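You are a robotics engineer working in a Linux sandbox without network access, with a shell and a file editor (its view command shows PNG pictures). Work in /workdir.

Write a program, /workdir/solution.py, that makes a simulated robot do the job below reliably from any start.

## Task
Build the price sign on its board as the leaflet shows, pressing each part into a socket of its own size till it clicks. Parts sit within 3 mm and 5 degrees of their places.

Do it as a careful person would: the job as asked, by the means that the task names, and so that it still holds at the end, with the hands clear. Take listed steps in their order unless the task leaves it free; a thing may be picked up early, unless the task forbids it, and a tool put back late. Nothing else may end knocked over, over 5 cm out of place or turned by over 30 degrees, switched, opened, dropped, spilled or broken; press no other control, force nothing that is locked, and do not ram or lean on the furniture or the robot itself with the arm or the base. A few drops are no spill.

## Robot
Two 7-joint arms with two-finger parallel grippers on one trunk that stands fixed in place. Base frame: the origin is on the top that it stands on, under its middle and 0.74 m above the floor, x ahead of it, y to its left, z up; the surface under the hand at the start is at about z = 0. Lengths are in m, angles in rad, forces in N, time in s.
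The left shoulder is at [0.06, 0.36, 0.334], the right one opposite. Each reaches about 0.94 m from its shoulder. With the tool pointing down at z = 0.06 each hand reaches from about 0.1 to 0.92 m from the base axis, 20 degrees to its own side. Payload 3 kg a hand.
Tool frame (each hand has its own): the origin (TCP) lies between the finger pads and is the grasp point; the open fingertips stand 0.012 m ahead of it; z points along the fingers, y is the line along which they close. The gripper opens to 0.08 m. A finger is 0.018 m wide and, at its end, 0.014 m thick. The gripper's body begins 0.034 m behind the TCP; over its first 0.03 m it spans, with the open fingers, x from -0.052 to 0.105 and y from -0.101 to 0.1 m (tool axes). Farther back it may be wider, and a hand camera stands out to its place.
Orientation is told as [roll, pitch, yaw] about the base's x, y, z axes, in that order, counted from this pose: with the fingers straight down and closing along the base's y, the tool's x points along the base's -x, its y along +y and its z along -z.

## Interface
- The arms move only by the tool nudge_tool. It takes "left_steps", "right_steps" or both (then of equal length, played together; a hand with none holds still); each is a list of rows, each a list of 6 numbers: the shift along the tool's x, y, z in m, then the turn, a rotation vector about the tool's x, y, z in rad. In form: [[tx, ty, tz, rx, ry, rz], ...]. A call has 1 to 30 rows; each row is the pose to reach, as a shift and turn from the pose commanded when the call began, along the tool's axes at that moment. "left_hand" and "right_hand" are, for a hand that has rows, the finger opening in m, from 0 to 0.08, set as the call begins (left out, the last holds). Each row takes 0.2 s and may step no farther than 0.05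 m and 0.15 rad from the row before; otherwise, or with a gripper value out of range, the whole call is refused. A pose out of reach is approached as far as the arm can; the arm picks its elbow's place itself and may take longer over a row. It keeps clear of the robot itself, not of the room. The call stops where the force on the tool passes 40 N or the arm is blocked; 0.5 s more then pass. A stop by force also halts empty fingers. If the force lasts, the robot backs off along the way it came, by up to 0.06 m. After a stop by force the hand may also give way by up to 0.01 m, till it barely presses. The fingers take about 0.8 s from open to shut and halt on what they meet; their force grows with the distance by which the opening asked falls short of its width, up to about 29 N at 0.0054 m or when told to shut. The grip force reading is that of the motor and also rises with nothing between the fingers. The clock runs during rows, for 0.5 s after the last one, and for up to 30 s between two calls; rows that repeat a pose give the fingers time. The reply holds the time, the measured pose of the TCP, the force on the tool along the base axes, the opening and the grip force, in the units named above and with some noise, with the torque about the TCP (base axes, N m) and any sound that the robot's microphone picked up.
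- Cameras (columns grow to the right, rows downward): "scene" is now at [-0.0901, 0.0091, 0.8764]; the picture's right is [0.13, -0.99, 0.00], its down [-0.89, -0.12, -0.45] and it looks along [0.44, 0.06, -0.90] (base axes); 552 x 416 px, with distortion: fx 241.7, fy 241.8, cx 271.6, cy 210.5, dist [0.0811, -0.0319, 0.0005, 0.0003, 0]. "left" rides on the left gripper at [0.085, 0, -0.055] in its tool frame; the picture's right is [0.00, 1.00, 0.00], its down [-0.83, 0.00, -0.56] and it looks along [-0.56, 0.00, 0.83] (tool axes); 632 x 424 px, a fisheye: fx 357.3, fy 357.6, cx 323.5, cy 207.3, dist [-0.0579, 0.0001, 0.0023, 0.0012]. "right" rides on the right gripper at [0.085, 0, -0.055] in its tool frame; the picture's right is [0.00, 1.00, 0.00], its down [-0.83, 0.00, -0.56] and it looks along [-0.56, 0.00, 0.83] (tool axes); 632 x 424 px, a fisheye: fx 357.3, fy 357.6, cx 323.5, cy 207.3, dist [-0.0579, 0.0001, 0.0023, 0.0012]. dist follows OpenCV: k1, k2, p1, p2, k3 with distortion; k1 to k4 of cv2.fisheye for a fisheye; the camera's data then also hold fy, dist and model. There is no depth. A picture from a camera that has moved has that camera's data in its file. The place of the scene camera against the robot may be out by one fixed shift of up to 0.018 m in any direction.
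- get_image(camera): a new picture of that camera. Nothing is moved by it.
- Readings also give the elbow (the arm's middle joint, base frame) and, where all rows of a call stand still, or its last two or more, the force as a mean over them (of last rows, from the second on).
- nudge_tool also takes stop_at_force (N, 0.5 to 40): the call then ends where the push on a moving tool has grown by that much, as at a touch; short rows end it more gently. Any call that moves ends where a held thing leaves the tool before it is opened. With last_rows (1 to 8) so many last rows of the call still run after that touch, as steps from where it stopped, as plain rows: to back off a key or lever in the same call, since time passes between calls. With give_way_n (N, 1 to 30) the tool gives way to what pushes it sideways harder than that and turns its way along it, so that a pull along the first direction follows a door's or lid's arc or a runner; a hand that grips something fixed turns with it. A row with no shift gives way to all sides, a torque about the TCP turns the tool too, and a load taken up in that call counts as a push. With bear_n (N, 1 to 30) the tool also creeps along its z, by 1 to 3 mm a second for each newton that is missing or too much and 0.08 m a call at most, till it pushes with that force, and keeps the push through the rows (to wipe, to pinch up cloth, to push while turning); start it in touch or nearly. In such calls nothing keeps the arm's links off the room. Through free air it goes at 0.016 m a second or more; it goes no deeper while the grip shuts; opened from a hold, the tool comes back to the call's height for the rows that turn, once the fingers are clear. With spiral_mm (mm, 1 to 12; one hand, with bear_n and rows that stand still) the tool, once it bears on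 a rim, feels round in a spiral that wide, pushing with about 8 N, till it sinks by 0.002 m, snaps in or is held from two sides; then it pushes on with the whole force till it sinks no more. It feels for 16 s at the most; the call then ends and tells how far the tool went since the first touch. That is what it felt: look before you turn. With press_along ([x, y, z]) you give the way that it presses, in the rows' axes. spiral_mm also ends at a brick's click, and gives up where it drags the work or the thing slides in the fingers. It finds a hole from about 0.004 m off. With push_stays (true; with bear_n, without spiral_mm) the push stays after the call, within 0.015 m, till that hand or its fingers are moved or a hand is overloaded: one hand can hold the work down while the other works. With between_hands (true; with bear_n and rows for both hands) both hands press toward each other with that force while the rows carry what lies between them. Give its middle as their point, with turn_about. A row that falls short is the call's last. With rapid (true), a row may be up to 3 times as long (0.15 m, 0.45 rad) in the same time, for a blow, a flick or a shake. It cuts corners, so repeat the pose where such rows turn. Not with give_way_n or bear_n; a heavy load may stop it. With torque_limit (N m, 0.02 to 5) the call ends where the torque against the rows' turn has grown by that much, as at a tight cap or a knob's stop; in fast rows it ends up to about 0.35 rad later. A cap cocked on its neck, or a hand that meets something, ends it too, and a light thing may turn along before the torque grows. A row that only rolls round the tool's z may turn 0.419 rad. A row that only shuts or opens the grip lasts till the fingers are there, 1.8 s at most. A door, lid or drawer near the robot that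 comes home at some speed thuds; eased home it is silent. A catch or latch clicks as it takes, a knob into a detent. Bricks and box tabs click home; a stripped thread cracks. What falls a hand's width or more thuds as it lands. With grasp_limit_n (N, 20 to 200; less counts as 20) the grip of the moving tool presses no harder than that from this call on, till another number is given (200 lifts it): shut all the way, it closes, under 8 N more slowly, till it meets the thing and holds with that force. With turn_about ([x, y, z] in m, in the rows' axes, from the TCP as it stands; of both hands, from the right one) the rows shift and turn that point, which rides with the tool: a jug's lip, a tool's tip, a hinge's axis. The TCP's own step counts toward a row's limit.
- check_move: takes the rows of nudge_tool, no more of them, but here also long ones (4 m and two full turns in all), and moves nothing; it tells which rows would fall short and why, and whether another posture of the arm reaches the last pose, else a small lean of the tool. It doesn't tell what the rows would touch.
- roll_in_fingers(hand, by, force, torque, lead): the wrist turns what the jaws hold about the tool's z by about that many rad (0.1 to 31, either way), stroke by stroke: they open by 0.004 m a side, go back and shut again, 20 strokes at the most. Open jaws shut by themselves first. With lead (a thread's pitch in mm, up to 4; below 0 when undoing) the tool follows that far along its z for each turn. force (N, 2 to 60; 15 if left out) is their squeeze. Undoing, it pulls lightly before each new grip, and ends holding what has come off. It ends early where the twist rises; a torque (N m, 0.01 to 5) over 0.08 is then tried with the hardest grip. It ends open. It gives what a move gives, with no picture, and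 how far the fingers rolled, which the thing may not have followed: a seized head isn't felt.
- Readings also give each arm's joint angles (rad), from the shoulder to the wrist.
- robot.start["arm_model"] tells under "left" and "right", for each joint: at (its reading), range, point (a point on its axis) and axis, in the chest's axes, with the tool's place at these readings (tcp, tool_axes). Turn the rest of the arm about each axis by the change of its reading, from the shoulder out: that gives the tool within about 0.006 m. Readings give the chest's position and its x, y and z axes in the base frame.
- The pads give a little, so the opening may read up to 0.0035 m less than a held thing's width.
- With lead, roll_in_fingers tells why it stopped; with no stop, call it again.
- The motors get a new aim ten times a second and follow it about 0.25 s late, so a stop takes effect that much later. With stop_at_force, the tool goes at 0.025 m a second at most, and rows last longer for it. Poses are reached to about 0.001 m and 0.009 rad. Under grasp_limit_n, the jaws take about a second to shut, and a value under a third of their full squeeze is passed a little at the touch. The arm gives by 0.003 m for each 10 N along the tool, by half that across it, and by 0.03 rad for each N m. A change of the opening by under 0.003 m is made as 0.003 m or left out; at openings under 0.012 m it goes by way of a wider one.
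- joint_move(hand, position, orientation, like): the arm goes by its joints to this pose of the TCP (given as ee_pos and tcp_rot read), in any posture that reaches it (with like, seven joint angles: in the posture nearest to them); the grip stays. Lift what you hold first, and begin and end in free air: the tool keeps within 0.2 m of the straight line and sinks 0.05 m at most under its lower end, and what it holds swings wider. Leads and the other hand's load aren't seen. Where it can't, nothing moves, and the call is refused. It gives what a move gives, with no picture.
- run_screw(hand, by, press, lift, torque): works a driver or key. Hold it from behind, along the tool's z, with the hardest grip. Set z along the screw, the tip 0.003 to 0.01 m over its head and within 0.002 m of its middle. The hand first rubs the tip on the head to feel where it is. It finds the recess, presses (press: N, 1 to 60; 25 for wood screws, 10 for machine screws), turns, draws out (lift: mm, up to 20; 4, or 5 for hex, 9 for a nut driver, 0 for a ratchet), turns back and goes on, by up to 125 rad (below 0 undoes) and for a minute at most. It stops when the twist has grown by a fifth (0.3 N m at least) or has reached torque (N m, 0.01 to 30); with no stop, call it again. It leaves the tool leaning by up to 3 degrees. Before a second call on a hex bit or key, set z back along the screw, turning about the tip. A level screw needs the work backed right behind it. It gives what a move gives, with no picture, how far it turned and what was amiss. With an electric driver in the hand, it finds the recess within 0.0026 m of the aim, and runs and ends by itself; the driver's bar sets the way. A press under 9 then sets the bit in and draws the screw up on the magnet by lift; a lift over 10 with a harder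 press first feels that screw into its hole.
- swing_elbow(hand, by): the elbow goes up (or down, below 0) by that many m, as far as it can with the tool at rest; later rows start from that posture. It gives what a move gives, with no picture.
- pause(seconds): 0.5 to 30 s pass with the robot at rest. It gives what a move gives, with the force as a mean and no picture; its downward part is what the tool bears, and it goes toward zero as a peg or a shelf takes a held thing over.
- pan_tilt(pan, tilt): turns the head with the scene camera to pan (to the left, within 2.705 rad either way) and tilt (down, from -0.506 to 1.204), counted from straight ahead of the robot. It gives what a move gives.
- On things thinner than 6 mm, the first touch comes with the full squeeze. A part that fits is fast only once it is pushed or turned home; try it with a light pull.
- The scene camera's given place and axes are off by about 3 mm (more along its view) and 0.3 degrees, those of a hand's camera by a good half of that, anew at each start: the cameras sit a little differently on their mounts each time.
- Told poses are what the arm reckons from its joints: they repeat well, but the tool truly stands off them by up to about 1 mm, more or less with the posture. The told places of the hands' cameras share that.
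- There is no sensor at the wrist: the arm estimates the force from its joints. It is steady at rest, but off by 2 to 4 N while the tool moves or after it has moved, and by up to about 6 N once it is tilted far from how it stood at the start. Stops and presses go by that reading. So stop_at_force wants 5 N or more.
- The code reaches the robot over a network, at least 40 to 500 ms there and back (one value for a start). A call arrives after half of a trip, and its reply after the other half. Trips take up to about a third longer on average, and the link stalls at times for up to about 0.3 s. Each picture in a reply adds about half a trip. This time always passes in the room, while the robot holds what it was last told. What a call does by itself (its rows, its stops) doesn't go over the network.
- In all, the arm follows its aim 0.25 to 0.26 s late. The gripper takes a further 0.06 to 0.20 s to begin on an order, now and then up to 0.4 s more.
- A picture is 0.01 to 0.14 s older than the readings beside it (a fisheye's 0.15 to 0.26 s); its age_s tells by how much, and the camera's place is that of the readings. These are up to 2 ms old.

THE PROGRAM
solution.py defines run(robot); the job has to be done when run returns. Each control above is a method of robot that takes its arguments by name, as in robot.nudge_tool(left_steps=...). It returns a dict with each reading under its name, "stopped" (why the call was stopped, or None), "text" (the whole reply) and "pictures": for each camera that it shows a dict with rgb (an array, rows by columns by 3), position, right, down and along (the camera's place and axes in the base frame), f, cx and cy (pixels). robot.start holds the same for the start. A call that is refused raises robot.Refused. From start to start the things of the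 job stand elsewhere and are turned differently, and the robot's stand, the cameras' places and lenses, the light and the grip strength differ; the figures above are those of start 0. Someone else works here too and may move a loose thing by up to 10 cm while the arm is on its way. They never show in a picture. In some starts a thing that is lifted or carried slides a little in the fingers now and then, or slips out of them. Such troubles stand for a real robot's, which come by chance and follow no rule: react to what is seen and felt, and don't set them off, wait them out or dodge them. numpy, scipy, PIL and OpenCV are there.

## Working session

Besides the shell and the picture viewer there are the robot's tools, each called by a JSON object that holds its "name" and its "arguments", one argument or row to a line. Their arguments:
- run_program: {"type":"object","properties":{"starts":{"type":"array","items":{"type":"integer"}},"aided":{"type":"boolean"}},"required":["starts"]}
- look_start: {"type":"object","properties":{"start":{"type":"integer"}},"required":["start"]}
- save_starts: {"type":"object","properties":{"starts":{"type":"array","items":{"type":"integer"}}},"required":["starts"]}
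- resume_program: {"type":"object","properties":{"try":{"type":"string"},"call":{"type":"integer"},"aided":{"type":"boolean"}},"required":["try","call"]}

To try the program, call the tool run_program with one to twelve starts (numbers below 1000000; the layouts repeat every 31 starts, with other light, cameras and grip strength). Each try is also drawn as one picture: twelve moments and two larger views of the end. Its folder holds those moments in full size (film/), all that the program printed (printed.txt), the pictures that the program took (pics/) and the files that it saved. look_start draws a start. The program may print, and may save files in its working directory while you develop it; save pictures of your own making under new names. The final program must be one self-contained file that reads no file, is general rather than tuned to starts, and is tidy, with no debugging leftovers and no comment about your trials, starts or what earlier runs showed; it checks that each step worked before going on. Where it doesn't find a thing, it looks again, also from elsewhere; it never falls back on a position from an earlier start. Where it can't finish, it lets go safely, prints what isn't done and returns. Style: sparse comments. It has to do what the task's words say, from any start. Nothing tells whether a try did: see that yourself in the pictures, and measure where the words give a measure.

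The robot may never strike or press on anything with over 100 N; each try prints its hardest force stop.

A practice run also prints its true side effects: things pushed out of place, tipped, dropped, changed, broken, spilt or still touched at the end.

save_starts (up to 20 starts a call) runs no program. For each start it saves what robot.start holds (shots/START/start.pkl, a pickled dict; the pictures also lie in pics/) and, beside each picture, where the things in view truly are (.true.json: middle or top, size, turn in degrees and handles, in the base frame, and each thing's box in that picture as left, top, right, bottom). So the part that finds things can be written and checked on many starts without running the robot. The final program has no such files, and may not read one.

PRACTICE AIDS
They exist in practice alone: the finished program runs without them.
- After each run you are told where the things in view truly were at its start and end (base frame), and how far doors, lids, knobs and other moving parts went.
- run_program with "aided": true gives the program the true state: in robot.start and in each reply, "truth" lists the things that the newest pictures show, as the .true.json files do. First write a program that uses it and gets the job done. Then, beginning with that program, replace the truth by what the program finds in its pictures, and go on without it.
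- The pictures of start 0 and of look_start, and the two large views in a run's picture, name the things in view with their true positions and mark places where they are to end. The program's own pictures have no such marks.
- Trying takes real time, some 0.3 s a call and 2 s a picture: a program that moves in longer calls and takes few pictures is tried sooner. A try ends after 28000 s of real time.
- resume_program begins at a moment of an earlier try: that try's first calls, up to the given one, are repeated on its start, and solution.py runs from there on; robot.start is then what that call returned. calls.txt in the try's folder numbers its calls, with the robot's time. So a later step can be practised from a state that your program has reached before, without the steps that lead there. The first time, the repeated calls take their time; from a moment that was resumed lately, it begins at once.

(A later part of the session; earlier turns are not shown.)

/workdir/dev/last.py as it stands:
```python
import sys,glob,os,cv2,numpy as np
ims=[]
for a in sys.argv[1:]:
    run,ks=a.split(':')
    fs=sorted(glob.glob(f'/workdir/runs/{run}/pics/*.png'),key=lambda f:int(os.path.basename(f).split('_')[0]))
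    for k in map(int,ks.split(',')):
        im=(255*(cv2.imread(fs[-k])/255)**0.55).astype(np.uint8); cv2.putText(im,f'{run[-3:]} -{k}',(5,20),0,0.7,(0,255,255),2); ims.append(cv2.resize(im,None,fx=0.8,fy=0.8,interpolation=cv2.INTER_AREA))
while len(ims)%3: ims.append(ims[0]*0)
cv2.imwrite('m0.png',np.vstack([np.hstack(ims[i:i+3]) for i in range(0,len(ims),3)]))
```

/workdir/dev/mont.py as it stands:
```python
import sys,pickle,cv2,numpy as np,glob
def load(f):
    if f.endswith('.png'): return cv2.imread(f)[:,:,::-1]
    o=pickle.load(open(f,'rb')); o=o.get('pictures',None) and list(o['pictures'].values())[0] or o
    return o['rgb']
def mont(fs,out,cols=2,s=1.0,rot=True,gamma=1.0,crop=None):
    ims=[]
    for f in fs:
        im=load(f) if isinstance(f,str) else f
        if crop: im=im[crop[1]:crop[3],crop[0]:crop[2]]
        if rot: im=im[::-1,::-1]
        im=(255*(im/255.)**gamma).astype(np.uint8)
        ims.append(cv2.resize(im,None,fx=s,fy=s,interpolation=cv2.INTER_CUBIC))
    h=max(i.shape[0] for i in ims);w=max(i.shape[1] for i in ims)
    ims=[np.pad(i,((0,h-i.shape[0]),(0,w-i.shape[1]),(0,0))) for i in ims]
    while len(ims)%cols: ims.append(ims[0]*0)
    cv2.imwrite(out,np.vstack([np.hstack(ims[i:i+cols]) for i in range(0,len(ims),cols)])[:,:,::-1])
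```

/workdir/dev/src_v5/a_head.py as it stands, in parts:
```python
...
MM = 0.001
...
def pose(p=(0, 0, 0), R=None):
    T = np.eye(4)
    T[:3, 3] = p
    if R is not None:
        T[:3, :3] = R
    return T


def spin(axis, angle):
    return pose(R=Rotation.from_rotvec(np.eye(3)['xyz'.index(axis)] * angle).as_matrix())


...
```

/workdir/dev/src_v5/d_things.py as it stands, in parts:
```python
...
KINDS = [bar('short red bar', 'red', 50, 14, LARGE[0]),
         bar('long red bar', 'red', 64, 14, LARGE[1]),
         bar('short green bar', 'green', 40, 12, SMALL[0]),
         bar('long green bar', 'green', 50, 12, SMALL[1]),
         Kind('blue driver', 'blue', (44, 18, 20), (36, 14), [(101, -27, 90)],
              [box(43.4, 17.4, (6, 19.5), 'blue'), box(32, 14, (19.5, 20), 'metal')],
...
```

{"name": "run_program", "arguments": {
  "starts": [226,227,228,229,230,231,232,233,234,235,236,237]
}}

```text
start 226: the program ran to its end; ended at 1540 s after 818 calls; force stops 0; side effects: none; picture: runs/038_start226/film.png
truly, at the start (base frame, m): sign board middle [0.21, 0.135, 0.012], turned -76.0 degrees; short red bar middle [0.33, 0.334, 0.007], turned 71.0 degrees; short red bar middle [0.256, 0.368, 0.007], turned 62.0 degrees; short red bar middle [0.344, 0.533, 0.007], turned -142.0 degrees; long red bar middle [0.472, 0.143, 0.007], turned -91.0 degrees; long red bar middle [0.405, 0.406, 0.007], turned 101.0 degrees; long red bar middle [0.365, 0.172, 0.007], turned -173.0 degrees; long red bar middle [0.261, 0.479, 0.007], turned 99.0 degrees; short green bar middle [0.273, -0.084, 0.006], turned -163.0 degrees; short green bar middle [0.39, -0.006, 0.006], turned 69.0 degrees; short green bar middle [0.403, -0.266, 0.006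], turned -69.0 degrees; long green bar middle [0.36, -0.193, 0.006], turned -21.0 degrees; long green bar middle [0.558, -0.208, 0.006], turned -26.0 degrees; long green bar middle [0.446, 0.071, 0.006], turned -69.0 degrees; long green bar middle [0.208, -0.248, 0.006], turned -85.0 degrees; yellow dot middle [0.431, 0.484, 0.007], turned -118.0 degrees
truly, at the end (base frame, m): sign board middle [0.242, 0.13, 0.012], turned -86.0 degrees; short red bar middle [0.224, 0.195, 0.027], turned 94.0 degrees; short red bar middle [0.156, 0.191, 0.027], turned 94.0 degrees; short red bar middle [0.292, 0.2, 0.027], turned 94.0 degrees; long red bar middle [0.188, 0.22, 0.027], turned -86.0 degrees; long red bar middle [0.26, 0.171, 0.027], turned 94.0 degrees; long red bar middle [0.192, 0.166, 0.027], turned 94.0 degrees; long red bar middle [0.256, 0.224, 0.027], turned 94.0 degrees; short green bar middle [0.216, 0.087, 0.027], turned 94.0 degrees; short green bar middle [0.27, 0.09, 0.027], turned 93.0 degrees; short green bar middle [0.162, 0.083, 0.027], turned 93.0 degrees; long green bar middle [0.19, 0.063, 0.027], turned 94.0 degrees; long green bar middle [0.242, 0.11, 0.027], turned 94.0 degrees; long green bar middle [0.244, 0.066, 0.027], turned -86.0 degrees; long green bar middle [0.188, 0.107, 0.027], turned -86.0 degrees; blue driver middle [0.222, 0.028, 0.028], turned -87.0 degrees
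Trying again: the short red bar slipped out
Trying again: the short red bar could not be pressed home
Trying again: the fingers did not get hold of the short red bar
Trying again: the fingers did not get hold of the short red bar
Trying again: the short green bar slipped out
Trying again: the fingers missed the long green bar
Trying again: the long green bar slipped out
Trying again: the long green bar slipped out
The sign is built.

start 227: the program ran to its end; ended at 1168 s after 668 calls; force stops 1, the hardest at 40 N; side effects: none; picture: runs/038_start227/film.png
truly, at the start (base frame, m): sign board middle [0.325, 0.2, 0.012], turned -90.0 degrees; short red bar middle [0.267, 0.438, 0.007], turned 40.0 degrees; long red bar middle [0.474, 0.151, 0.007], turned 64.0 degrees; long red bar middle [0.397, 0.512, 0.007], turned 166.0 degrees; long red bar middle [0.473, 0.5, 0.007], turned 36.0 degrees; long red bar middle [0.467, 0.264, 0.007], turned 150.0 degrees; short green bar middle [0.382, -0.095, 0.006], turned 168.0 degrees; short green bar middle [0.384, 0.027, 0.006], turned 76.0 degrees; short green bar middle [0.094, 0.127, 0.006], turned -57.0 degrees; long green bar middle [0.464, 0.072, 0.006], turned 148.0 degrees; long green bar middle [0.23, -0.079, 0.006], turned -102.0 degrees; long green bar middle [0.177, 0.149, 0.006], turned 149.0 degrees; long green bar middle [0.51, -0.214, 0.006], turned 151.0 degrees; yellow dot middle [0.346, 0.476, 0.007], turned -120.0 degrees; blue driver middle [0.173, -0.164, 0.01], turned -121.0 degrees; black visor middle [0.418, 0.373, 0.006], turned -7.0 degrees
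truly, at the end (base frame, m): sign board middle [0.323, 0.198, 0.012], turned -90.0 degrees; short red bar middle [0.377, 0.264, 0.027], turned 91.0 degrees; short red bar middle [0.241, 0.264, 0.027], turned 90.0 degrees; short red bar middle [0.309, 0.264, 0.027], turned 90.0 degrees; long red bar middle [0.343, 0.291, 0.027], turned -91.0 degrees; long red bar middle [0.343, 0.237, 0.027], turned 90.0 degrees; long red bar middle [0.275, 0.237, 0.027], turned 90.0 degrees; long red bar middle [0.275, 0.291, 0.027], turned 90.0 degrees; short green bar middle [0.294, 0.156, 0.027], turned 90.0 degrees; short green bar middle [0.348, 0.156, 0.027], turned 90.0 degrees; short green bar middle [0.24, 0.156, 0.027], turned -90.0 degrees; long green bar middle [0.321, 0.134, 0.027], turned 90.0 degrees; long green bar middle [0.267, 0.134, 0.027], turned 90.0 degrees; long green bar middle [0.267, 0.178, 0.027], turned 90.0 degrees; long green bar middle [0.321, 0.178, 0.027], turned -90.0 degrees; yellow dot middle [0.241, 0.206, 0.027], turned 180.0 degrees
Trying again: the long red bar is not where it was
The sign is built.

start 228: the program ran to its end; ended at 1334 s after 793 calls; force stops 2, the hardest at 40 N; side effects: none; picture: runs/038_start228/film.png
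truly, at the start (base frame, m): sign board middle [0.322, 0.408, 0.012], turned -89.0 degrees; short red bar middle [0.174, 0.313, 0.007], turned -47.0 degrees; short red bar middle [0.438, 0.75, 0.007], turned -17.0 degrees; short red bar middle [0.47, 0.417, 0.007], turned 165.0 degrees; long red bar middle [0.199, 0.637, 0.007], turned 130.0 degrees; long red bar middle [0.323, 0.727, 0.007], turned 135.0 degrees; long red bar middle [0.126, 0.738, 0.007], turned -41.0 degrees; long red bar middle [0.311, 0.592, 0.007], turned -55.0 degrees; short green bar middle [0.25, 0.052, 0.006], turned -11.0 degrees; short green bar middle [0.269, 0.115, 0.006], turned 12.0 degrees; short green bar middle [0.375, 0.195, 0.006], turned 88.0 degrees; long green bar middle [0.187, 0.2, 0.006], turned -140.0 degrees; long green bar middle [0.355, 0.069, 0.006], turned 172.0 degrees; long green bar middle [0.438, 0.196, 0.006], turned 94.0 degrees; long green bar middle [0.503, 0.093, 0.006], turned -163.0 degrees; yellow dot middle [0.233, 0.571, 0.007], turned -1.0 degrees
truly, at the end (base frame, m): sign board middle [0.354, 0.397, 0.012], turned -88.0 degrees; short red bar middle [0.269, 0.46, 0.027], turned -88.0 degrees; short red bar middle [0.405, 0.465, 0.027], turned 92.0 degrees; short red bar middle [0.337, 0.463, 0.027], turned -88.0 degrees; long red bar middle [0.304, 0.434, 0.027], turned -88.0 degrees; long red bar middle [0.37, 0.491, 0.027], turned -88.0 degrees; long red bar middle [0.372, 0.437, 0.027], turned -88.0 degrees; long red bar middle [0.302, 0.488, 0.027], turned 92.0 degrees; short green bar middle [0.327, 0.354, 0.027], turned -88.0 degrees; short green bar middle [0.273, 0.352, 0.027], turned -88.0 degrees; short green bar middle [0.38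, 0.356, 0.027], turned -88.0 degrees; long green bar middle [0.299, 0.375, 0.027], turned -88.0 degrees; long green bar middle [0.353, 0.377, 0.027], turned -88.0 degrees; long green bar middle [0.354, 0.333, 0.027], turned 92.0 degrees; long green bar middle [0.3, 0.331, 0.027], turned 92.0 degrees; yellow dot middle [0.272, 0.402, 0.027], turned 2.0 degrees
Trying again: the long green bar slipped out
The sign is built.

start 229: the program ran to its end; ended at 1793 s after 846 calls; force stops 0; side effects: none; picture: runs/038_start229/film.png
truly, at the start (base frame, m): sign board middle [0.123, 0.677, 0.012], turned -16.0 degrees; short red bar middle [0.343, 0.674, 0.007], turned -78.0 degrees; short red bar middle [0.41, 1.12, 0.007], turned 82.0 degrees; short red bar middle [0.38, 0.591, 0.007], turned 142.0 degrees; long red bar middle [0.332, 0.744, 0.007], turned 70.0 degrees; long red bar middle [0.374, 1.018, 0.007], turned -168.0 degrees; long red bar middle [0.476, 0.819, 0.007], turned -170.0 degrees; long red bar middle [0.401, 0.849, 0.007], turned -59.0 degrees; short green bar middle [0.444, 0.442, 0.006], turned -103.0 degrees; short green bar middle [0.334, 0.425, 0.006], turned 106.0 degrees; short green bar middle [0.446, 0.629, 0.006], turned 167.0 degrees; long green bar middle [0.33, 0.498, 0.006], turned 108.0 degrees; long green bar middle [0.408, 0.543, 0.006], turned -91.0 degrees; long green bar middle [0.416, 0.682, 0.006], turned -60.0 degrees; long green bar middle [0.099, 0.46, 0.006], turned 33.0 degrees; yellow dot middle [0.14, 1.021, 0.007], turned 27.0 degrees
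truly, at the end (base frame, m): sign board middle [0.123, 0.672, 0.012], turned -16.0 degrees; short red bar middle [0.074, 0.742, 0.027], turned -16.0 degrees; short red bar middle [0.056, 0.676, 0.027], turned 164.0 degrees; short red bar middle [0.037, 0.611, 0.027], turned 164.0 degrees; long red bar middle [0.073, 0.636, 0.027], turned -16.0 degrees; long red bar middle [0.091, 0.702, 0.027], turned 164.0 degrees; long red bar middle [0.039, 0.717, 0.027], turned -16.0 degrees; long red bar middle [0.021, 0.651, 0.027], turned -15.0 degrees; short green bar middle [0.156, 0.633, 0.027], turned 164.0 degrees; short green bar middle [0.141, 0.581, 0.027], turned -16.0 degrees; short green bar middle [0.17, 0.684, 0.027], turned 164.0 degrees; long green bar middle [0.184, 0.653, 0.027], turned -16.0 degrees; long green bar middle [0.142, 0.665, 0.027], turned -16.0 degrees; long green bar middle [0.169, 0.601, 0.027], turned -16.0 degrees; long green bar middle [0.127, 0.613, 0.027], turned 164.0 degrees; yellow dot middle [0.093, 0.595, 0.027], turned 74.0 degrees
Trying again: the short red bar is not where it was
Trying again: the short red bar slipped out
Trying again: the short red bar is not where it was
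Trying again: the long green bar lies otherwise than it seemed
The sign is built.

start 230: the program ran to its end; ended at 1192 s after 656 calls; force stops 0; side effects: none; picture: runs/038_start230/film.png
truly, at the start (base frame, m): sign board middle [0.325, 0.0, 0.012], turned -90.0 degrees; short red bar middle [0.183, -0.018, 0.007], turned -54.0 degrees; short red bar middle [0.362, 0.426, 0.007], turned 30.0 degrees; short red bar middle [0.475, 0.319, 0.007], turned -69.0 degrees; long red bar middle [0.212, 0.238, 0.007], turned 176.0 degrees; long red bar middle [0.297, 0.308, 0.007], turned -1.0 degrees; long red bar middle [0.382, 0.313, 0.007], turned 117.0 degrees; long red bar middle [0.456, 0.432, 0.007], turned 102.0 degrees; short green bar middle [0.271, -0.268, 0.006], turned 41.0 degrees; short green bar middle [0.246, -0.423, 0.006], turned 6.0 degrees; short green bar middle [0.484, -0.043, 0.006], turned 171.0 degrees; long green bar middle [0.338, -0.19, 0.006], turned -170.0 degrees; long green bar middle [0.469, -0.181, 0.006], turned 103.0 degrees; long green bar middle [0.173, -0.106, 0.006], turned -179.0 degrees; long green bar middle [0.232, -0.165, 0.006], turned -105.0 degrees; yellow dot middle [0.539, 0.301, 0.007], turned 44.0 degrees
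truly, at the end (base frame, m): sign board middle [0.319, -0.002, 0.012], turned -90.0 degrees; short red bar middle [0.237, 0.063, 0.027], turned 90.0 degrees; short red bar middle [0.305, 0.064, 0.027], turned -89.0 degrees; short red bar middle [0.373, 0.064, 0.027], turned -90.0 degrees; long red bar middle [0.271, 0.036, 0.027], turned 90.0 degrees; long red bar middle [0.339, 0.091, 0.027], turned -90.0 degrees; long red bar middle [0.339, 0.037, 0.027], turned -89.0 degrees; long red bar middle [0.271, 0.09, 0.027], turned 90.0 degrees; short green bar middle [0.345, -0.044, 0.027], turned 90.0 degrees; short green bar middle [0.291, -0.044, 0.027], turned 90.0 degrees; short green bar middle [0.237, -0.045, 0.027], turned 90.0 degrees; long green bar middle [0.264, -0.023, 0.027], turned -90.0 degrees; long green bar middle [0.318, -0.022, 0.027], turned -89.0 degrees; long green bar middle [0.318, -0.066, 0.027], turned -90.0 degrees; long green bar middle [0.264, -0.067, 0.027], turned 91.0 degrees; yellow dot middle [0.237, 0.005, 0.027], turned 1.0 degrees
The sign is built.

start 231: the program ran to its end; ended at 1076 s after 659 calls; force stops 0; side effects: none; picture: runs/038_start231/film.png
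truly, at the start (base frame, m): sign board middle [0.255, -0.011, 0.012], turned -93.0 degrees; short red bar middle [0.107, 0.222, 0.007], turned -75.0 degrees; short red bar middle [0.113, 0.144, 0.007], turned -91.0 degrees; short red bar middle [0.214, 0.177, 0.007], turned -134.0 degrees; long red bar middle [0.378, 0.322, 0.007], turned -42.0 degrees; long red bar middle [0.457, 0.29, 0.007], turned -78.0 degrees; long red bar middle [0.459, 0.035, 0.007], turned -133.0 degrees; long red bar middle [0.377, 0.234, 0.007], turned 8.0 degrees; short green bar middle [0.537, -0.227, 0.006], turned 56.0 degrees; short green bar middle [0.271, -0.404, 0.006], turned 110.0 degrees; short green bar middle [0.482, -0.2, 0.006], turned -86.0 degrees; long green bar middle [0.466, -0.143, 0.006], turned 91.0 degrees; long green bar middle [0.386, -0.286, 0.006], turned -36.0 degrees; long green bar middle [0.527, -0.362, 0.006], turned 69.0 degrees; long green bar middle [0.344, -0.212, 0.006], turned -163.0 degrees; yellow dot middle [0.452, -0.022, 0.007], turned -147.0 degrees
truly, at the end (base frame, m): sign board middle [0.275, -0.008, 0.012], turned -92.0 degrees; short red bar middle [0.196, 0.061, 0.027], turned 88.0 degrees; short red bar middle [0.264, 0.059, 0.027], turned 87.0 degrees; short red bar middle [0.332, 0.056, 0.027], turned 87.0 degrees; long red bar middle [0.231, 0.087, 0.027], turned 88.0 degrees; long red bar middle [0.229, 0.033, 0.027], turned 87.0 degrees; long red bar middle [0.297, 0.03, 0.027], turned -92.0 degrees; long red bar middle [0.299, 0.084, 0.027], turned 88.0 degrees; short green bar middle [0.244, -0.049, 0.027], turned 87.0 degrees; short green bar middle [0.298, -0.051, 0.027], turned -93.0 degrees; short green bar middle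 [0.19, -0.046, 0.027], turned 88.0 degrees; long green bar middle [0.27, -0.072, 0.027], turned 88.0 degrees; long green bar middle [0.218, -0.026, 0.027], turned -92.0 degrees; long green bar middle [0.272, -0.028, 0.027], turned -92.0 degrees; long green bar middle [0.216, -0.07, 0.027], turned -93.0 degrees; yellow dot middle [0.193, 0.003, 0.027], turned 178.0 degrees
Trying again: the short green bar is not where it was
Trying again: the short green bar lies otherwise than it seemed
The sign is built.

start 232: the program ran to its end; ended at 1050 s after 650 calls; force stops 0; side effects: none; picture: runs/038_start232/film.png
truly, at the start (base frame, m): sign board middle [0.325, 0.1, 0.012], turned -90.0 degrees; short red bar middle [0.389, 0.301, 0.007], turned 85.0 degrees; short red bar middle [0.163, 0.208, 0.007], turned -143.0 degrees; short red bar middle [0.405, 0.385, 0.007], turned 19.0 degrees; long red bar middle [0.569, 0.369, 0.007], turned -60.0 degrees; long red bar middle [0.279, 0.369, 0.007], turned -68.0 degrees; long red bar middle [0.377, 0.469, 0.007], turned 56.0 degrees; long red bar middle [0.477, 0.111, 0.007], turned 43.0 degrees; short green bar middle [0.118, -0.246, 0.006], turned -101.0 degrees; short green bar middle [0.096, 0.066, 0.006], turned 4.0 degrees; short green bar middle [0.384, -0.261, 0.006], turned 147.0 degrees; long green bar middle [0.361, -0.21, 0.006], turned 70.0 degrees; long green bar middle [0.514, -0.19, 0.006], turned 172.0 degrees; long green bar middle [0.172, -0.106, 0.006], turned -20.0 degrees; long green bar middle [0.286, -0.147, 0.006], turned 45.0 degrees; yellow dot middle [0.24, 0.274, 0.007], turned 92.0 degrees
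truly, at the end (base frame, m): sign board middle [0.322, 0.099, 0.012], turned -90.0 degrees; short red bar middle [0.239, 0.164, 0.027], turned 90.0 degrees; short red bar middle [0.375, 0.165, 0.027], turned 90.0 degrees; short red bar middle [0.307, 0.164, 0.027], turned 90.0 degrees; long red bar middle [0.273, 0.191, 0.027], turned 90.0 degrees; long red bar middle [0.341, 0.138, 0.027], turned 91.0 degrees; long red bar middle [0.273, 0.137, 0.027], turned 90.0 degrees; long red bar middle [0.341, 0.192, 0.027], turned -90.0 degrees; short green bar middle [0.239, 0.056, 0.027], turned 91.0 degrees; short green bar middle [0.293, 0.056, 0.027], turned 91.0 degrees; short green bar middle [0.347, 0.057, 0.027], turned -90.0 degrees; long green bar middle [0.266, 0.078, 0.027], turned -90.0 degrees; long green bar middle [0.32, 0.035, 0.027], turned -90.0 degrees; long green bar middle [0.32, 0.079, 0.027], turned 90.0 degrees; long green bar middle [0.266, 0.034, 0.027], turned 90.0 degrees; yellow dot middle [0.24, 0.106, 0.027], turned -179.0 degrees
Trying again: the long red bar slipped out
The sign is built.

start 233: the program ran to its end; ended at 1167 s after 634 calls; force stops 1, the hardest at 40 N; side effects: none; picture: runs/038_start233/film.png
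truly, at the start (base frame, m): sign board middle [0.325, 0.15, 0.012], turned -90.0 degrees; short red bar middle [0.407, 0.55, 0.007], turned 95.0 degrees; short red bar middle [0.291, 0.419, 0.007], turned 180.0 degrees; long red bar middle [0.346, 0.532, 0.007], turned 130.0 degrees; long red bar middle [0.4, 0.354, 0.007], turned -40.0 degrees; long red bar middle [0.47, 0.322, 0.007], turned -21.0 degrees; short green bar middle [0.427, -0.289, 0.006], turned -161.0 degrees; short green bar middle [0.365, -0.071, 0.006], turned 157.0 degrees; short green bar middle [0.464, -0.007, 0.006], turned -21.0 degrees; long green bar middle [0.165, 0.085, 0.006], turned 35.0 degrees; long green bar middle [0.454, -0.116, 0.006], turned 150.0 degrees; long green bar middle [0.225, -0.042, 0.006], turned 0.0 degrees; long green bar middle [0.495, -0.199, 0.006], turned 111.0 degrees; yellow dot middle [0.43, 0.423, 0.007], turned 32.0 degrees; blue driver middle [0.134, -0.117, 0.01], turned -32.0 degrees; black visor middle [0.26, 0.327, 0.006], turned -139.0 degrees
truly, at the end (base frame, m): sign board middle [0.322, 0.147, 0.012], turned -90.0 degrees; short red bar middle [0.24, 0.213, 0.027], turned 90.0 degrees; short red bar middle [0.376, 0.213, 0.027], turned -91.0 degrees; short red bar middle [0.308, 0.213, 0.027], turned -90.0 degrees; long red bar middle [0.342, 0.186, 0.027], turned 90.0 degrees; long red bar middle [0.274, 0.186, 0.027], turned 90.0 degrees; long red bar middle [0.274, 0.24, 0.027], turned 90.0 degrees; long red bar middle [0.342, 0.24, 0.027], turned -90.0 degrees; short green bar middle [0.293, 0.105, 0.027], turned -90.0 degrees; short green bar middle [0.347, 0.105, 0.027], turned 90.0 degrees; short green bar middle [0.239, 0.105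, 0.027], turned 90.0 degrees; long green bar middle [0.32, 0.127, 0.027], turned 90.0 degrees; long green bar middle [0.266, 0.127, 0.027], turned -90.0 degrees; long green bar middle [0.266, 0.083, 0.027], turned -90.0 degrees; long green bar middle [0.32, 0.083, 0.027], turned -91.0 degrees; yellow dot middle [0.24, 0.155, 0.027], turned 0.0 degrees
The sign is built.

start 234: the program ran to its end; ended at 1054 s after 659 calls; force stops 0; side effects: none; picture: runs/038_start234/film.png
truly, at the start (base frame, m): sign board middle [0.276, 0.067, 0.012], turned -178.0 degrees; short red bar middle [0.343, 0.309, 0.007], turned 41.0 degrees; short red bar middle [0.468, 0.186, 0.007], turned 57.0 degrees; short red bar middle [0.464, 0.016, 0.007], turned -150.0 degrees; long red bar middle [0.204, 0.315, 0.007], turned 106.0 degrees; long red bar middle [0.46, 0.318, 0.007], turned -176.0 degrees; long red bar middle [0.369, 0.463, 0.007], turned 65.0 degrees; long red bar middle [0.216, 0.418, 0.007], turned -113.0 degrees; short green bar middle [0.505, -0.3, 0.006], turned -152.0 degrees; short green bar middle [0.407, -0.256, 0.006], turned -66.0 degrees; short green bar middle [0.144, -0.277, 0.006], turned 86.0 degrees; long green bar middle [0.117, -0.093, 0.006], turned -33.0 degrees; long green bar middle [0.321, -0.299, 0.006], turned -170.0 degrees; long green bar middle [0.358, -0.171, 0.006], turned 7.0 degrees; long green bar middle [0.213, -0.164, 0.006], turned 89.0 degrees; yellow dot middle [0.377, 0.24, 0.007], turned 144.0 degrees
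truly, at the end (base frame, m): sign board middle [0.274, 0.063, 0.012], turned -178.0 degrees; short red bar middle [0.339, 0.08, 0.027], turned 2.0 degrees; short red bar middle [0.342, 0.012, 0.027], turned 2.0 degrees; short red bar middle [0.337, 0.148, 0.027], turned -178.0 degrees; long red bar middle [0.365, 0.114, 0.027], turned -178.0 degrees; long red bar middle [0.314, 0.045, 0.027], turned -178.0 degrees; long red bar middle [0.367, 0.047, 0.027], turned 2.0 degrees; long red bar middle [0.311, 0.113, 0.027], turned -178.0 degrees; short green bar middle [0.231, 0.091, 0.027], turned -178.0 degrees; short green bar middle [0.233, 0.037, 0.027], turned -178.0 degrees; short green bar middle [0.229, 0.145, 0.027], turned -178.0 degrees; long green bar middle [0.208, 0.117, 0.027], turned -178.0 degrees; long green bar middle [0.252, 0.119, 0.027], turned -178.0 degrees; long green bar middle [0.21, 0.063, 0.027], turned -178.0 degrees; long green bar middle [0.254, 0.065, 0.027], turned -178.0 degrees; yellow dot middle [0.279, 0.145, 0.027], turned 92.0 degrees
The sign is built.

start 235: the program ran to its end; ended at 1056 s after 658 calls; force stops 1, the hardest at 40 N; side effects: none; picture: runs/038_start235/film.png
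truly, at the start (base frame, m): sign board middle [0.325, 0.1, 0.012], turned -90.0 degrees; short red bar middle [0.309, 0.26, 0.007], turned -177.0 degrees; short red bar middle [0.441, 0.265, 0.007], turned 135.0 degrees; short red bar middle [0.32, 0.5, 0.007], turned -157.0 degrees; long red bar middle [0.157, 0.033, 0.007], turned -150.0 degrees; long red bar middle [0.325, 0.34, 0.007], turned 105.0 degrees; long red bar middle [0.218, 0.264, 0.007], turned -77.0 degrees; short green bar middle [0.478, 0.072, 0.006], turned -23.0 degrees; short green bar middle [0.122, -0.211, 0.006], turned -71.0 degrees; short green bar middle [0.256, -0.224, 0.006], turned -3.0 degrees; long green bar middle [0.226, -0.134, 0.006], turned 91.0 degrees; long green bar middle [0.124, -0.092, 0.006], turned -70.0 degrees; long green bar middle [0.342, -0.211, 0.006], turned 129.0 degrees; long green bar middle [0.5, -0.201, 0.006], turned 29.0 degrees; yellow dot middle [0.496, 0.204, 0.007], turned 20.0 degrees; blue driver middle [0.556, -0.143, 0.01], turned -38.0 degrees
truly, at the end (base frame, m): sign board middle [0.323, 0.099, 0.012], turned -90.0 degrees; short red bar middle [0.241, 0.165, 0.027], turned -90.0 degrees; short red bar middle [0.377, 0.166, 0.027], turned 90.0 degrees; short red bar middle [0.309, 0.165, 0.027], turned -90.0 degrees; long red bar middle [0.275, 0.192, 0.027], turned -90.0 degrees; long red bar middle [0.343, 0.192, 0.027], turned 91.0 degrees; long red bar middle [0.343, 0.138, 0.027], turned 90.0 degrees; long red bar middle [0.275, 0.138, 0.027], turned 90.0 degrees; short green bar middle [0.24, 0.057, 0.027], turned 91.0 degrees; short green bar middle [0.294, 0.057, 0.027], turned 90.0 degrees; short green bar middle [0.348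, 0.057, 0.027], turned 90.0 degrees; long green bar middle [0.267, 0.035, 0.027], turned -90.0 degrees; long green bar middle [0.321, 0.079, 0.027], turned 90.0 degrees; long green bar middle [0.267, 0.079, 0.027], turned -90.0 degrees; long green bar middle [0.321, 0.035, 0.027], turned -90.0 degrees; yellow dot middle [0.241, 0.107, 0.027], turned -180.0 degrees
The sign is built.

start 236: the program ran to its end; ended at 964 s after 607 calls; force stops 0; side effects: none; picture: runs/038_start236/film.png
truly, at the start (base frame, m): sign board middle [0.252, 0.087, 0.012], turned -96.0 degrees; short red bar middle [0.406, 0.094, 0.007], turned 125.0 degrees; short red bar middle [0.457, 0.292, 0.007], turned 61.0 degrees; short red bar middle [0.552, 0.363, 0.007], turned -168.0 degrees; long red bar middle [0.253, 0.266, 0.007], turned -78.0 degrees; long red bar middle [0.403, 0.244, 0.007], turned -18.0 degrees; long red bar middle [0.287, 0.34, 0.007], turned -48.0 degrees; long red bar middle [0.245, 0.426, 0.007], turned -8.0 degrees; short green bar middle [0.173, -0.177, 0.006], turned -69.0 degrees; short green bar middle [0.524, -0.247, 0.006], turned -156.0 degrees; short green bar middle [0.259, -0.153, 0.006], turned -74.0 degrees; long green bar middle [0.453, -0.102, 0.006], turned 45.0 degrees; long green bar middle [0.337, -0.198, 0.006], turned -113.0 degrees; long green bar middle [0.473, -0.183, 0.006], turned 27.0 degrees; long green bar middle [0.459, -0.331, 0.006], turned -53.0 degrees; yellow dot middle [0.424, 0.409, 0.007], turned 25.0 degrees
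truly, at the end (base frame, m): sign board middle [0.251, 0.085, 0.012], turned -96.0 degrees; short red bar middle [0.311, 0.145, 0.027], turned 84.0 degrees; short red bar middle [0.244, 0.152, 0.027], turned -96.0 degrees; short red bar middle [0.176, 0.159, 0.027], turned 84.0 degrees; long red bar middle [0.28, 0.175, 0.027], turned 84.0 degrees; long red bar middle [0.207, 0.128, 0.027], turned 84.0 degrees; long red bar middle [0.275, 0.121, 0.027], turned 84.0 degrees; long red bar middle [0.212, 0.182, 0.027], turned 84.0 degrees; short green bar middle [0.164, 0.051, 0.027], turned 84.0 degrees; short green bar middle [0.271, 0.04, 0.027], turned 84.0 degrees; short green bar middle [0.218, 0.046, 0.027], turned 84.0 degrees; long green bar middle [0.242, 0.021, 0.027], turned -96.0 degrees; long green bar middle [0.193, 0.07, 0.027], turned 84.0 degrees; long green bar middle [0.189, 0.027, 0.027], turned -96.0 degrees; long green bar middle [0.247, 0.065, 0.027], turned -96.0 degrees; yellow dot middle [0.17, 0.101, 0.027], turned -6.0 degrees
Trying again: the short red bar is not where it was
The sign is built.

start 237: the program ran to its end; ended at 1002 s after 622 calls; force stops 0; side effects: none; picture: runs/038_start237/film.png
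truly, at the start (base frame, m): sign board middle [0.274, 0.004, 0.012], turned -157.0 degrees; short red bar middle [0.387, 0.423, 0.007], turned -163.0 degrees; short red bar middle [0.263, 0.277, 0.007], turned 69.0 degrees; short red bar middle [0.46, -0.001, 0.007], turned 59.0 degrees; long red bar middle [0.354, 0.206, 0.007], turned 73.0 degrees; long red bar middle [0.456, 0.385, 0.007], turned 168.0 degrees; long red bar middle [0.35, 0.275, 0.007], turned -95.0 degrees; long red bar middle [0.479, 0.178, 0.007], turned -11.0 degrees; short green bar middle [0.218, -0.2, 0.006], turned -177.0 degrees; short green bar middle [0.495, -0.256, 0.006], turned 119.0 degrees; short green bar middle [0.256, -0.31, 0.006], turned -60.0 degrees; long green bar middle [0.348, -0.312, 0.006], turned 108.0 degrees; long green bar middle [0.489, -0.344, 0.006], turned 22.0 degrees; long green bar middle [0.204, -0.276, 0.006], turned -5.0 degrees; long green bar middle [0.301, -0.167, 0.006], turned 86.0 degrees; blue driver middle [0.105, -0.185, 0.01], turned -130.0 degrees
truly, at the end (base frame, m): sign board middle [0.271, 0.001, 0.012], turned -158.0 degrees; short red bar middle [0.352, -0.023, 0.027], turned 23.0 degrees; short red bar middle [0.3, 0.102, 0.027], turned 22.0 degrees; short red bar middle [0.326, 0.039, 0.027], turned -158.0 degrees; long red bar middle [0.364, 0.018, 0.027], turned -158.0 degrees; long red bar middle [0.314, -0.002, 0.027], turned -158.0 degrees; long red bar middle [0.338, 0.081, 0.027], turned -158.0 degrees; long red bar middle [0.288, 0.061, 0.027], turned -158.0 degrees; short green bar middle [0.241, -0.038, 0.027], turned 22.0 degrees; short green bar middle [0.221, 0.012, 0.027], turned -158.0 degrees; short green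 bar middle [0.2, 0.062, 0.027], turned -158.0 degrees; long green bar middle [0.19, 0.029, 0.027], turned -158.0 degrees; long green bar middle [0.251, -0.004, 0.027], turned 22.0 degrees; long green bar middle [0.211, -0.021, 0.027], turned -158.0 degrees; long green bar middle [0.231, 0.046, 0.027], turned -157.0 degrees; yellow dot middle [0.247, 0.08, 0.027], turned 112.0 degrees
The sign is built.
```

```bash
cd /workdir/dev; export OMP_NUM_THREADS=1; cat final.py meas.py; ls ../runs/038_start226/film | tr '\n' ' '
```

```text
# usage: final.py RUN start:x,y,deg ...   (true end pose of the board)
from common import *
from PIL import Image
def load(f):
    c=json.load(open(f)); c['rgb']=np.array(Image.open(f[:-4]+'png').convert('RGB'))
    v=View(c); tool=v.T@inv(LENS); v.solids=[s.moved(tool) for s in fingers(0.02)+PALM]; return v
rows=[]
for a in sys.argv[2:]:
    s,p=a.split(':'); x,y,deg=map(float,p.split(','))
    fs=sorted(glob.glob(f'/workdir/runs/{sys.argv[1]}_start{s}/pics/*.json'),key=lambda f:int(os.path.basename(f).split('_')[0]))[-24:]
    b=Bench(); b.board=pose([x*MM,y*MM,RIM])@spin('z',np.radians(deg))
    for k in KINDS[:4]+KINDS[5:6]:
        for S in k.sockets: b.seat(k,S)
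    views=[load(f) for f in fs]; row=[]; txt=[]
    for k,S in [(KINDS[4],KINDS[4].sockets[0])]+[(KINDS[6],S) for S in KINDS[6].sockets]:
        best=None
        for i,v in enumerate(views):
            V=apply(b.board@S,k.shape.V); d=np.linalg.norm(V.mean(0)-v.eye)
            if d>0.26 or v.shows(V).mean()<0.85: continue
            f=b.fit_board(v,b.board)
            if f.score<0.5: continue
            g=fit(v,k.shape,f.T@S,[1*MM,1*MM,2*MM,0.02,0.02,0.03],v.solids+([] if k.finned else [PLATE.moved(f.T)]),(3,2,2))
            m=g.score*np.sqrt(g.count)+0.1*i
            if best is None or m>best[0]: best=(m,v,f.T@S,g,i)
        if best is None: row.append(np.zeros((200,200,3),np.uint8)); txt.append('none'); continue
        _,v,T,g,i=best; o=untwist(inv(T)@g.T)
        txt.append(f'{k.name[-6:]} pic-{len(views)-i} s={g.score:.2f} d={np.round(o[:3]/MM,1)} {np.degrees(np.linalg.norm(o[3:])):.1f}deg')
        im=overlay(v,[(k.shape,T,v.solids)],s=3,pad=12,gamma=0.5); sc=200/max(im.shape); im=cv2.resize(im,None,fx=sc,fy=sc,interpolation=cv2.INTER_AREA)[:200,:200]
        im=cv2.copyMakeBorder(im,0,200-im.shape[0],0,200-im.shape[1],0); row.append(im)
    cv2.putText(row[0],s,(2,190),0,0.6,(255,255,255),2); rows.append(np.hstack(row)); print(s,' | '.join(txt))
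while len(rows)%3: rows.append(rows[0]*0)
cv2.imwrite('m0.png',np.vstack([np.hstack(rows[i:i+3]) for i in range(0,len(rows),3)])[...,::-1])
# lines: start board_x board_y deg | x y pairs in the truth's order (3 short red, 4 long red, 3 short green, 4 long green, dot)
from common import *
for l in sys.stdin:
    v=np.array(l.split(),float); B=pose([v[1]*MM,v[2]*MM,0])@spin('z',np.radians(v[3])); P=v[4:].reshape(-1,2)*MM; i=0; worst=0
    for k in KINDS[:4]+KINDS[5:6]:
        S=np.array([(B@S)[:2,3] for S in k.sockets]); D=cdist(P[i:i+len(S)],S); i+=len(S)
        assert len(set(D.argmin(1)))==len(S); worst=max(worst,D.min(1).max())
    print(int(v[0]),'%.1f mm'%(worst/MM),end='; ')
00_0s.png 01_67s.png 02_103s.png 03_162s.png 04_259s.png 05_368s.png 06_562s.png 07_735s.png 08_905s.png 09_1115s.png 10_1305s.png 11_1540s.png 
```

```bash
cd /workdir/dev; export OMP_NUM_THREADS=1; python3 meas.py <<'E'
227 323 198 -90 377 264 241 264 309 264 343 291 343 237 275 237 275 291 294 156 348 156 240 156 321 134 267 134 267 178 321 178 241 206
228 354 397 -88 269 460 405 465 337 463 304 434 370 491 372 437 302 488 327 354 273 352 380 356 299 375 353 377 354 333 300 331 272 402
229 123 672 -16 74 742 56 676 37 611 73 636 91 702 39 717 21 651 156 633 141 581 170 684 184 653 142 665 169 601 127 613 93 595
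230 319 -2 -90 237 63 305 64 373 64 271 36 339 91 339 37 271 90 345 -44 291 -44 237 -45 264 -23 318 -22 318 -66 264 -67 237 5
231 275 -8 -92 196 61 264 59 332 56 231 87 229 33 297 30 299 84 244 -49 298 -51 190 -46 270 -72 218 -26 272 -28 216 -70 193 3
232 322 99 -90 239 164 375 165 307 164 273 191 341 138 273 137 341 192 239 56 293 56 347 57 266 78 320 35 320 79 266 34 240 106
233 322 147 -90 240 213 376 213 308 213 342 186 274 186 274 240 342 240 293 105 347 105 239 105 320 127 266 127 266 83 320 83 240 155
234 274 63 -178 339 80 342 12 337 148 365 114 314 45 367 47 311 113 231 91 233 37 229 145 208 117 252 119 210 63 254 65 279 145
235 323 99 -90 241 165 377 166 309 165 275 192 343 192 343 138 275 138 240 57 294 57 348 57 267 35 321 79 267 79 321 35 241 107
236 251 85 -96 311 145 244 152 176 159 280 175 207 128 275 121 212 182 164 51 271 40 218 46 242 21 193 70 189 27 247 65 170 101
237 271 1 -158 352 -23 300 102 326 39 364 18 314 -2 338 81 288 61 241 -38 221 12 200 62 190 29 251 -4 211 -21 231 46 247 80
E
echo; python3 - <<'E'
from common import *
B=pose([0.242,0.13,0])@spin('z',np.radians(-86))
P=np.array([224,195,156,191,292,200,188,220,260,171,192,166,256,224,216,87,270,90,162,83,190,63,242,110,244,66,188,107,222,28]).reshape(-1,2)*MM
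print('226',cdist(P,[(B@S)[:2,3] for k in KINDS for S in k.sockets]).min(1).max()/MM)
E
python3 final.py 038 226:242,130,-86 227:323,198,-90 228:354,397,-88 229:123,672,-16 230:319,-2,-90 231:275,-8,-92 232:322,99,-90 233:322,147,-90 234:274,63,-178 235:323,99,-90 236:251,85,-96 237:271,1,-158
```

```text
227 0.0 mm; 228 0.9 mm; 229 0.9 mm; 230 1.4 mm; 231 1.2 mm; 232 1.4 mm; 233 0.0 mm; 234 1.0 mm; 235 1.0 mm; 236 1.1 mm; 237 1.5 mm; 
226 1.0399631139588879
226 driver pic-7 s=0.89 d=[-0.3 -1.1 -0.6] 1.1deg | visor pic-1 s=0.78 d=[0.1 1.2 0.6] 1.6deg | visor pic-7 s=0.47 d=[ 0.7  0.7 -1. ] 0.7deg
227 driver pic-11 s=0.97 d=[ 0.6 -0.6  1.9] 1.3deg | visor pic-1 s=0.81 d=[-0.7  1.1  1.3] 1.2deg | visor pic-9 s=0.47 d=[-0.9  0.8 -1.5] 0.6deg
228 driver pic-4 s=0.83 d=[0.8 0.4 1.5] 2.2deg | visor pic-1 s=0.60 d=[-0.2  1.3  0.5] 0.9deg | visor pic-11 s=0.51 d=[1.3 1.3 1.6] 1.7deg
229 driver pic-1 s=0.90 d=[-0.3 -0.6 -0.3] 0.8deg | visor pic-9 s=0.57 d=[-0.7  1.   2. ] 0.6deg | visor pic-1 s=0.43 d=[ 0.7  0.7 -0.8] 0.7deg
230 driver pic-1 s=0.93 d=[-0.4 -0.8 -0.6] 0.7deg | visor pic-9 s=0.84 d=[0.1 1.3 0.8] 1.6deg | visor pic-1 s=0.53 d=[ 0.5  0.7 -0.8] 0.4deg
231 driver pic-7 s=0.93 d=[ 0.5 -0.3  1.6] 1.0deg | visor pic-1 s=0.87 d=[0.2 1.2 0.8] 1.8deg | visor pic-7 s=0.52 d=[-0.4  0.8 -0.4] 0.4deg
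232 driver pic-9 s=0.96 d=[-0.5 -0.9 -0.9] 1.0deg | visor pic-1 s=0.66 d=[-0.7 -0.5  0.8] 1.0deg | visor pic-9 s=0.45 d=[ 0.5  0.1 -1.3] 1.4deg
233 driver pic-9 s=0.94 d=[ 0.8 -0.6  1.9] 1.5deg | visor pic-1 s=0.62 d=[-0.5  1.3  1.1] 1.0deg | visor pic-10 s=0.46 d=[ 0.5 -0.4  1. ] 0.8deg
234 driver pic-1 s=0.92 d=[-0.4 -0.9 -1.2] 0.9deg | visor pic-9 s=0.78 d=[-1.6  0.8  5.6] 1.1deg | visor pic-1 s=0.77 d=[-0.1  0.3  1. ] 0.8deg
235 driver pic-7 s=0.92 d=[-0.7 -0.9 -0.9] 2.0deg | visor pic-1 s=0.62 d=[-0.3  1.3  0.8] 1.2deg | visor pic-18 s=0.55 d=[-0.3  0.7 -0.4] 1.5deg
236 driver pic-7 s=0.95 d=[ 0.5 -0.3  1.7] 0.9deg | visor pic-1 s=0.68 d=[0.2 1.1 0.3] 0.9deg | visor pic-7 s=0.53 d=[-0.5  0.8 -0.4] 1.1deg
237 driver pic-1 s=0.84 d=[-0.1  0.9  0.4] 0.8deg | visor pic-7 s=0.70 d=[-0.2  1.2  0.6] 1.4deg | visor pic-1 s=0.72 d=[0.2 0.5 0.7] 0.4deg
```

View /workdir/dev/m0.png

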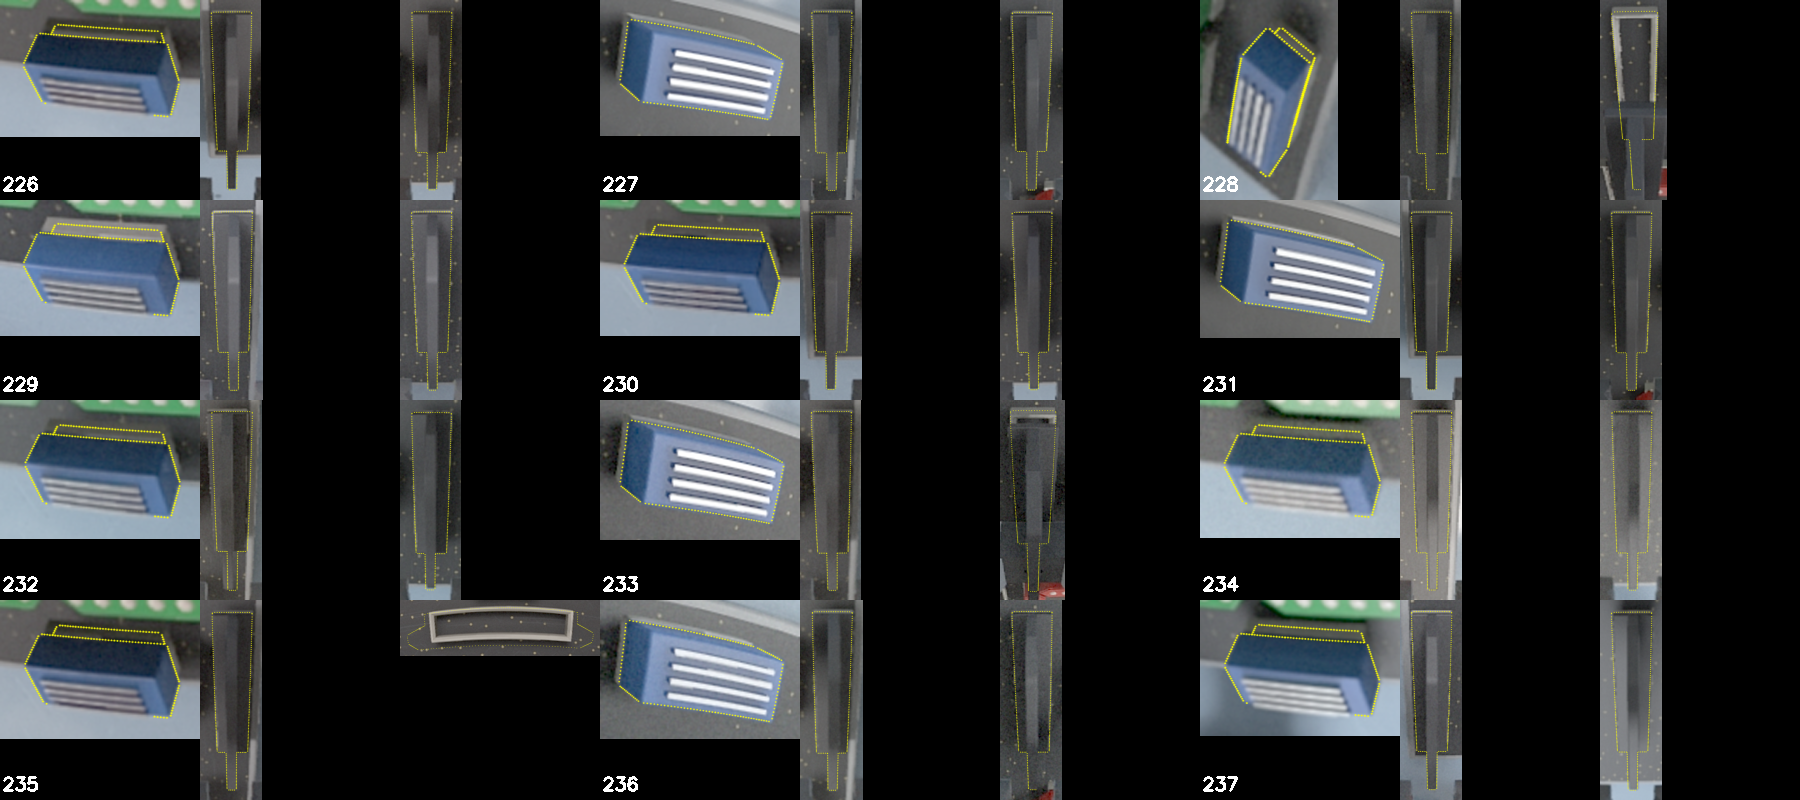

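```bash
cd /workdir/dev; python3 last.py 038_start228:1,9 038_start233:1,9 038_start235:1,8 038_start234:1,9 038_start226:1,4,7,10
```

```text
(no output)
```

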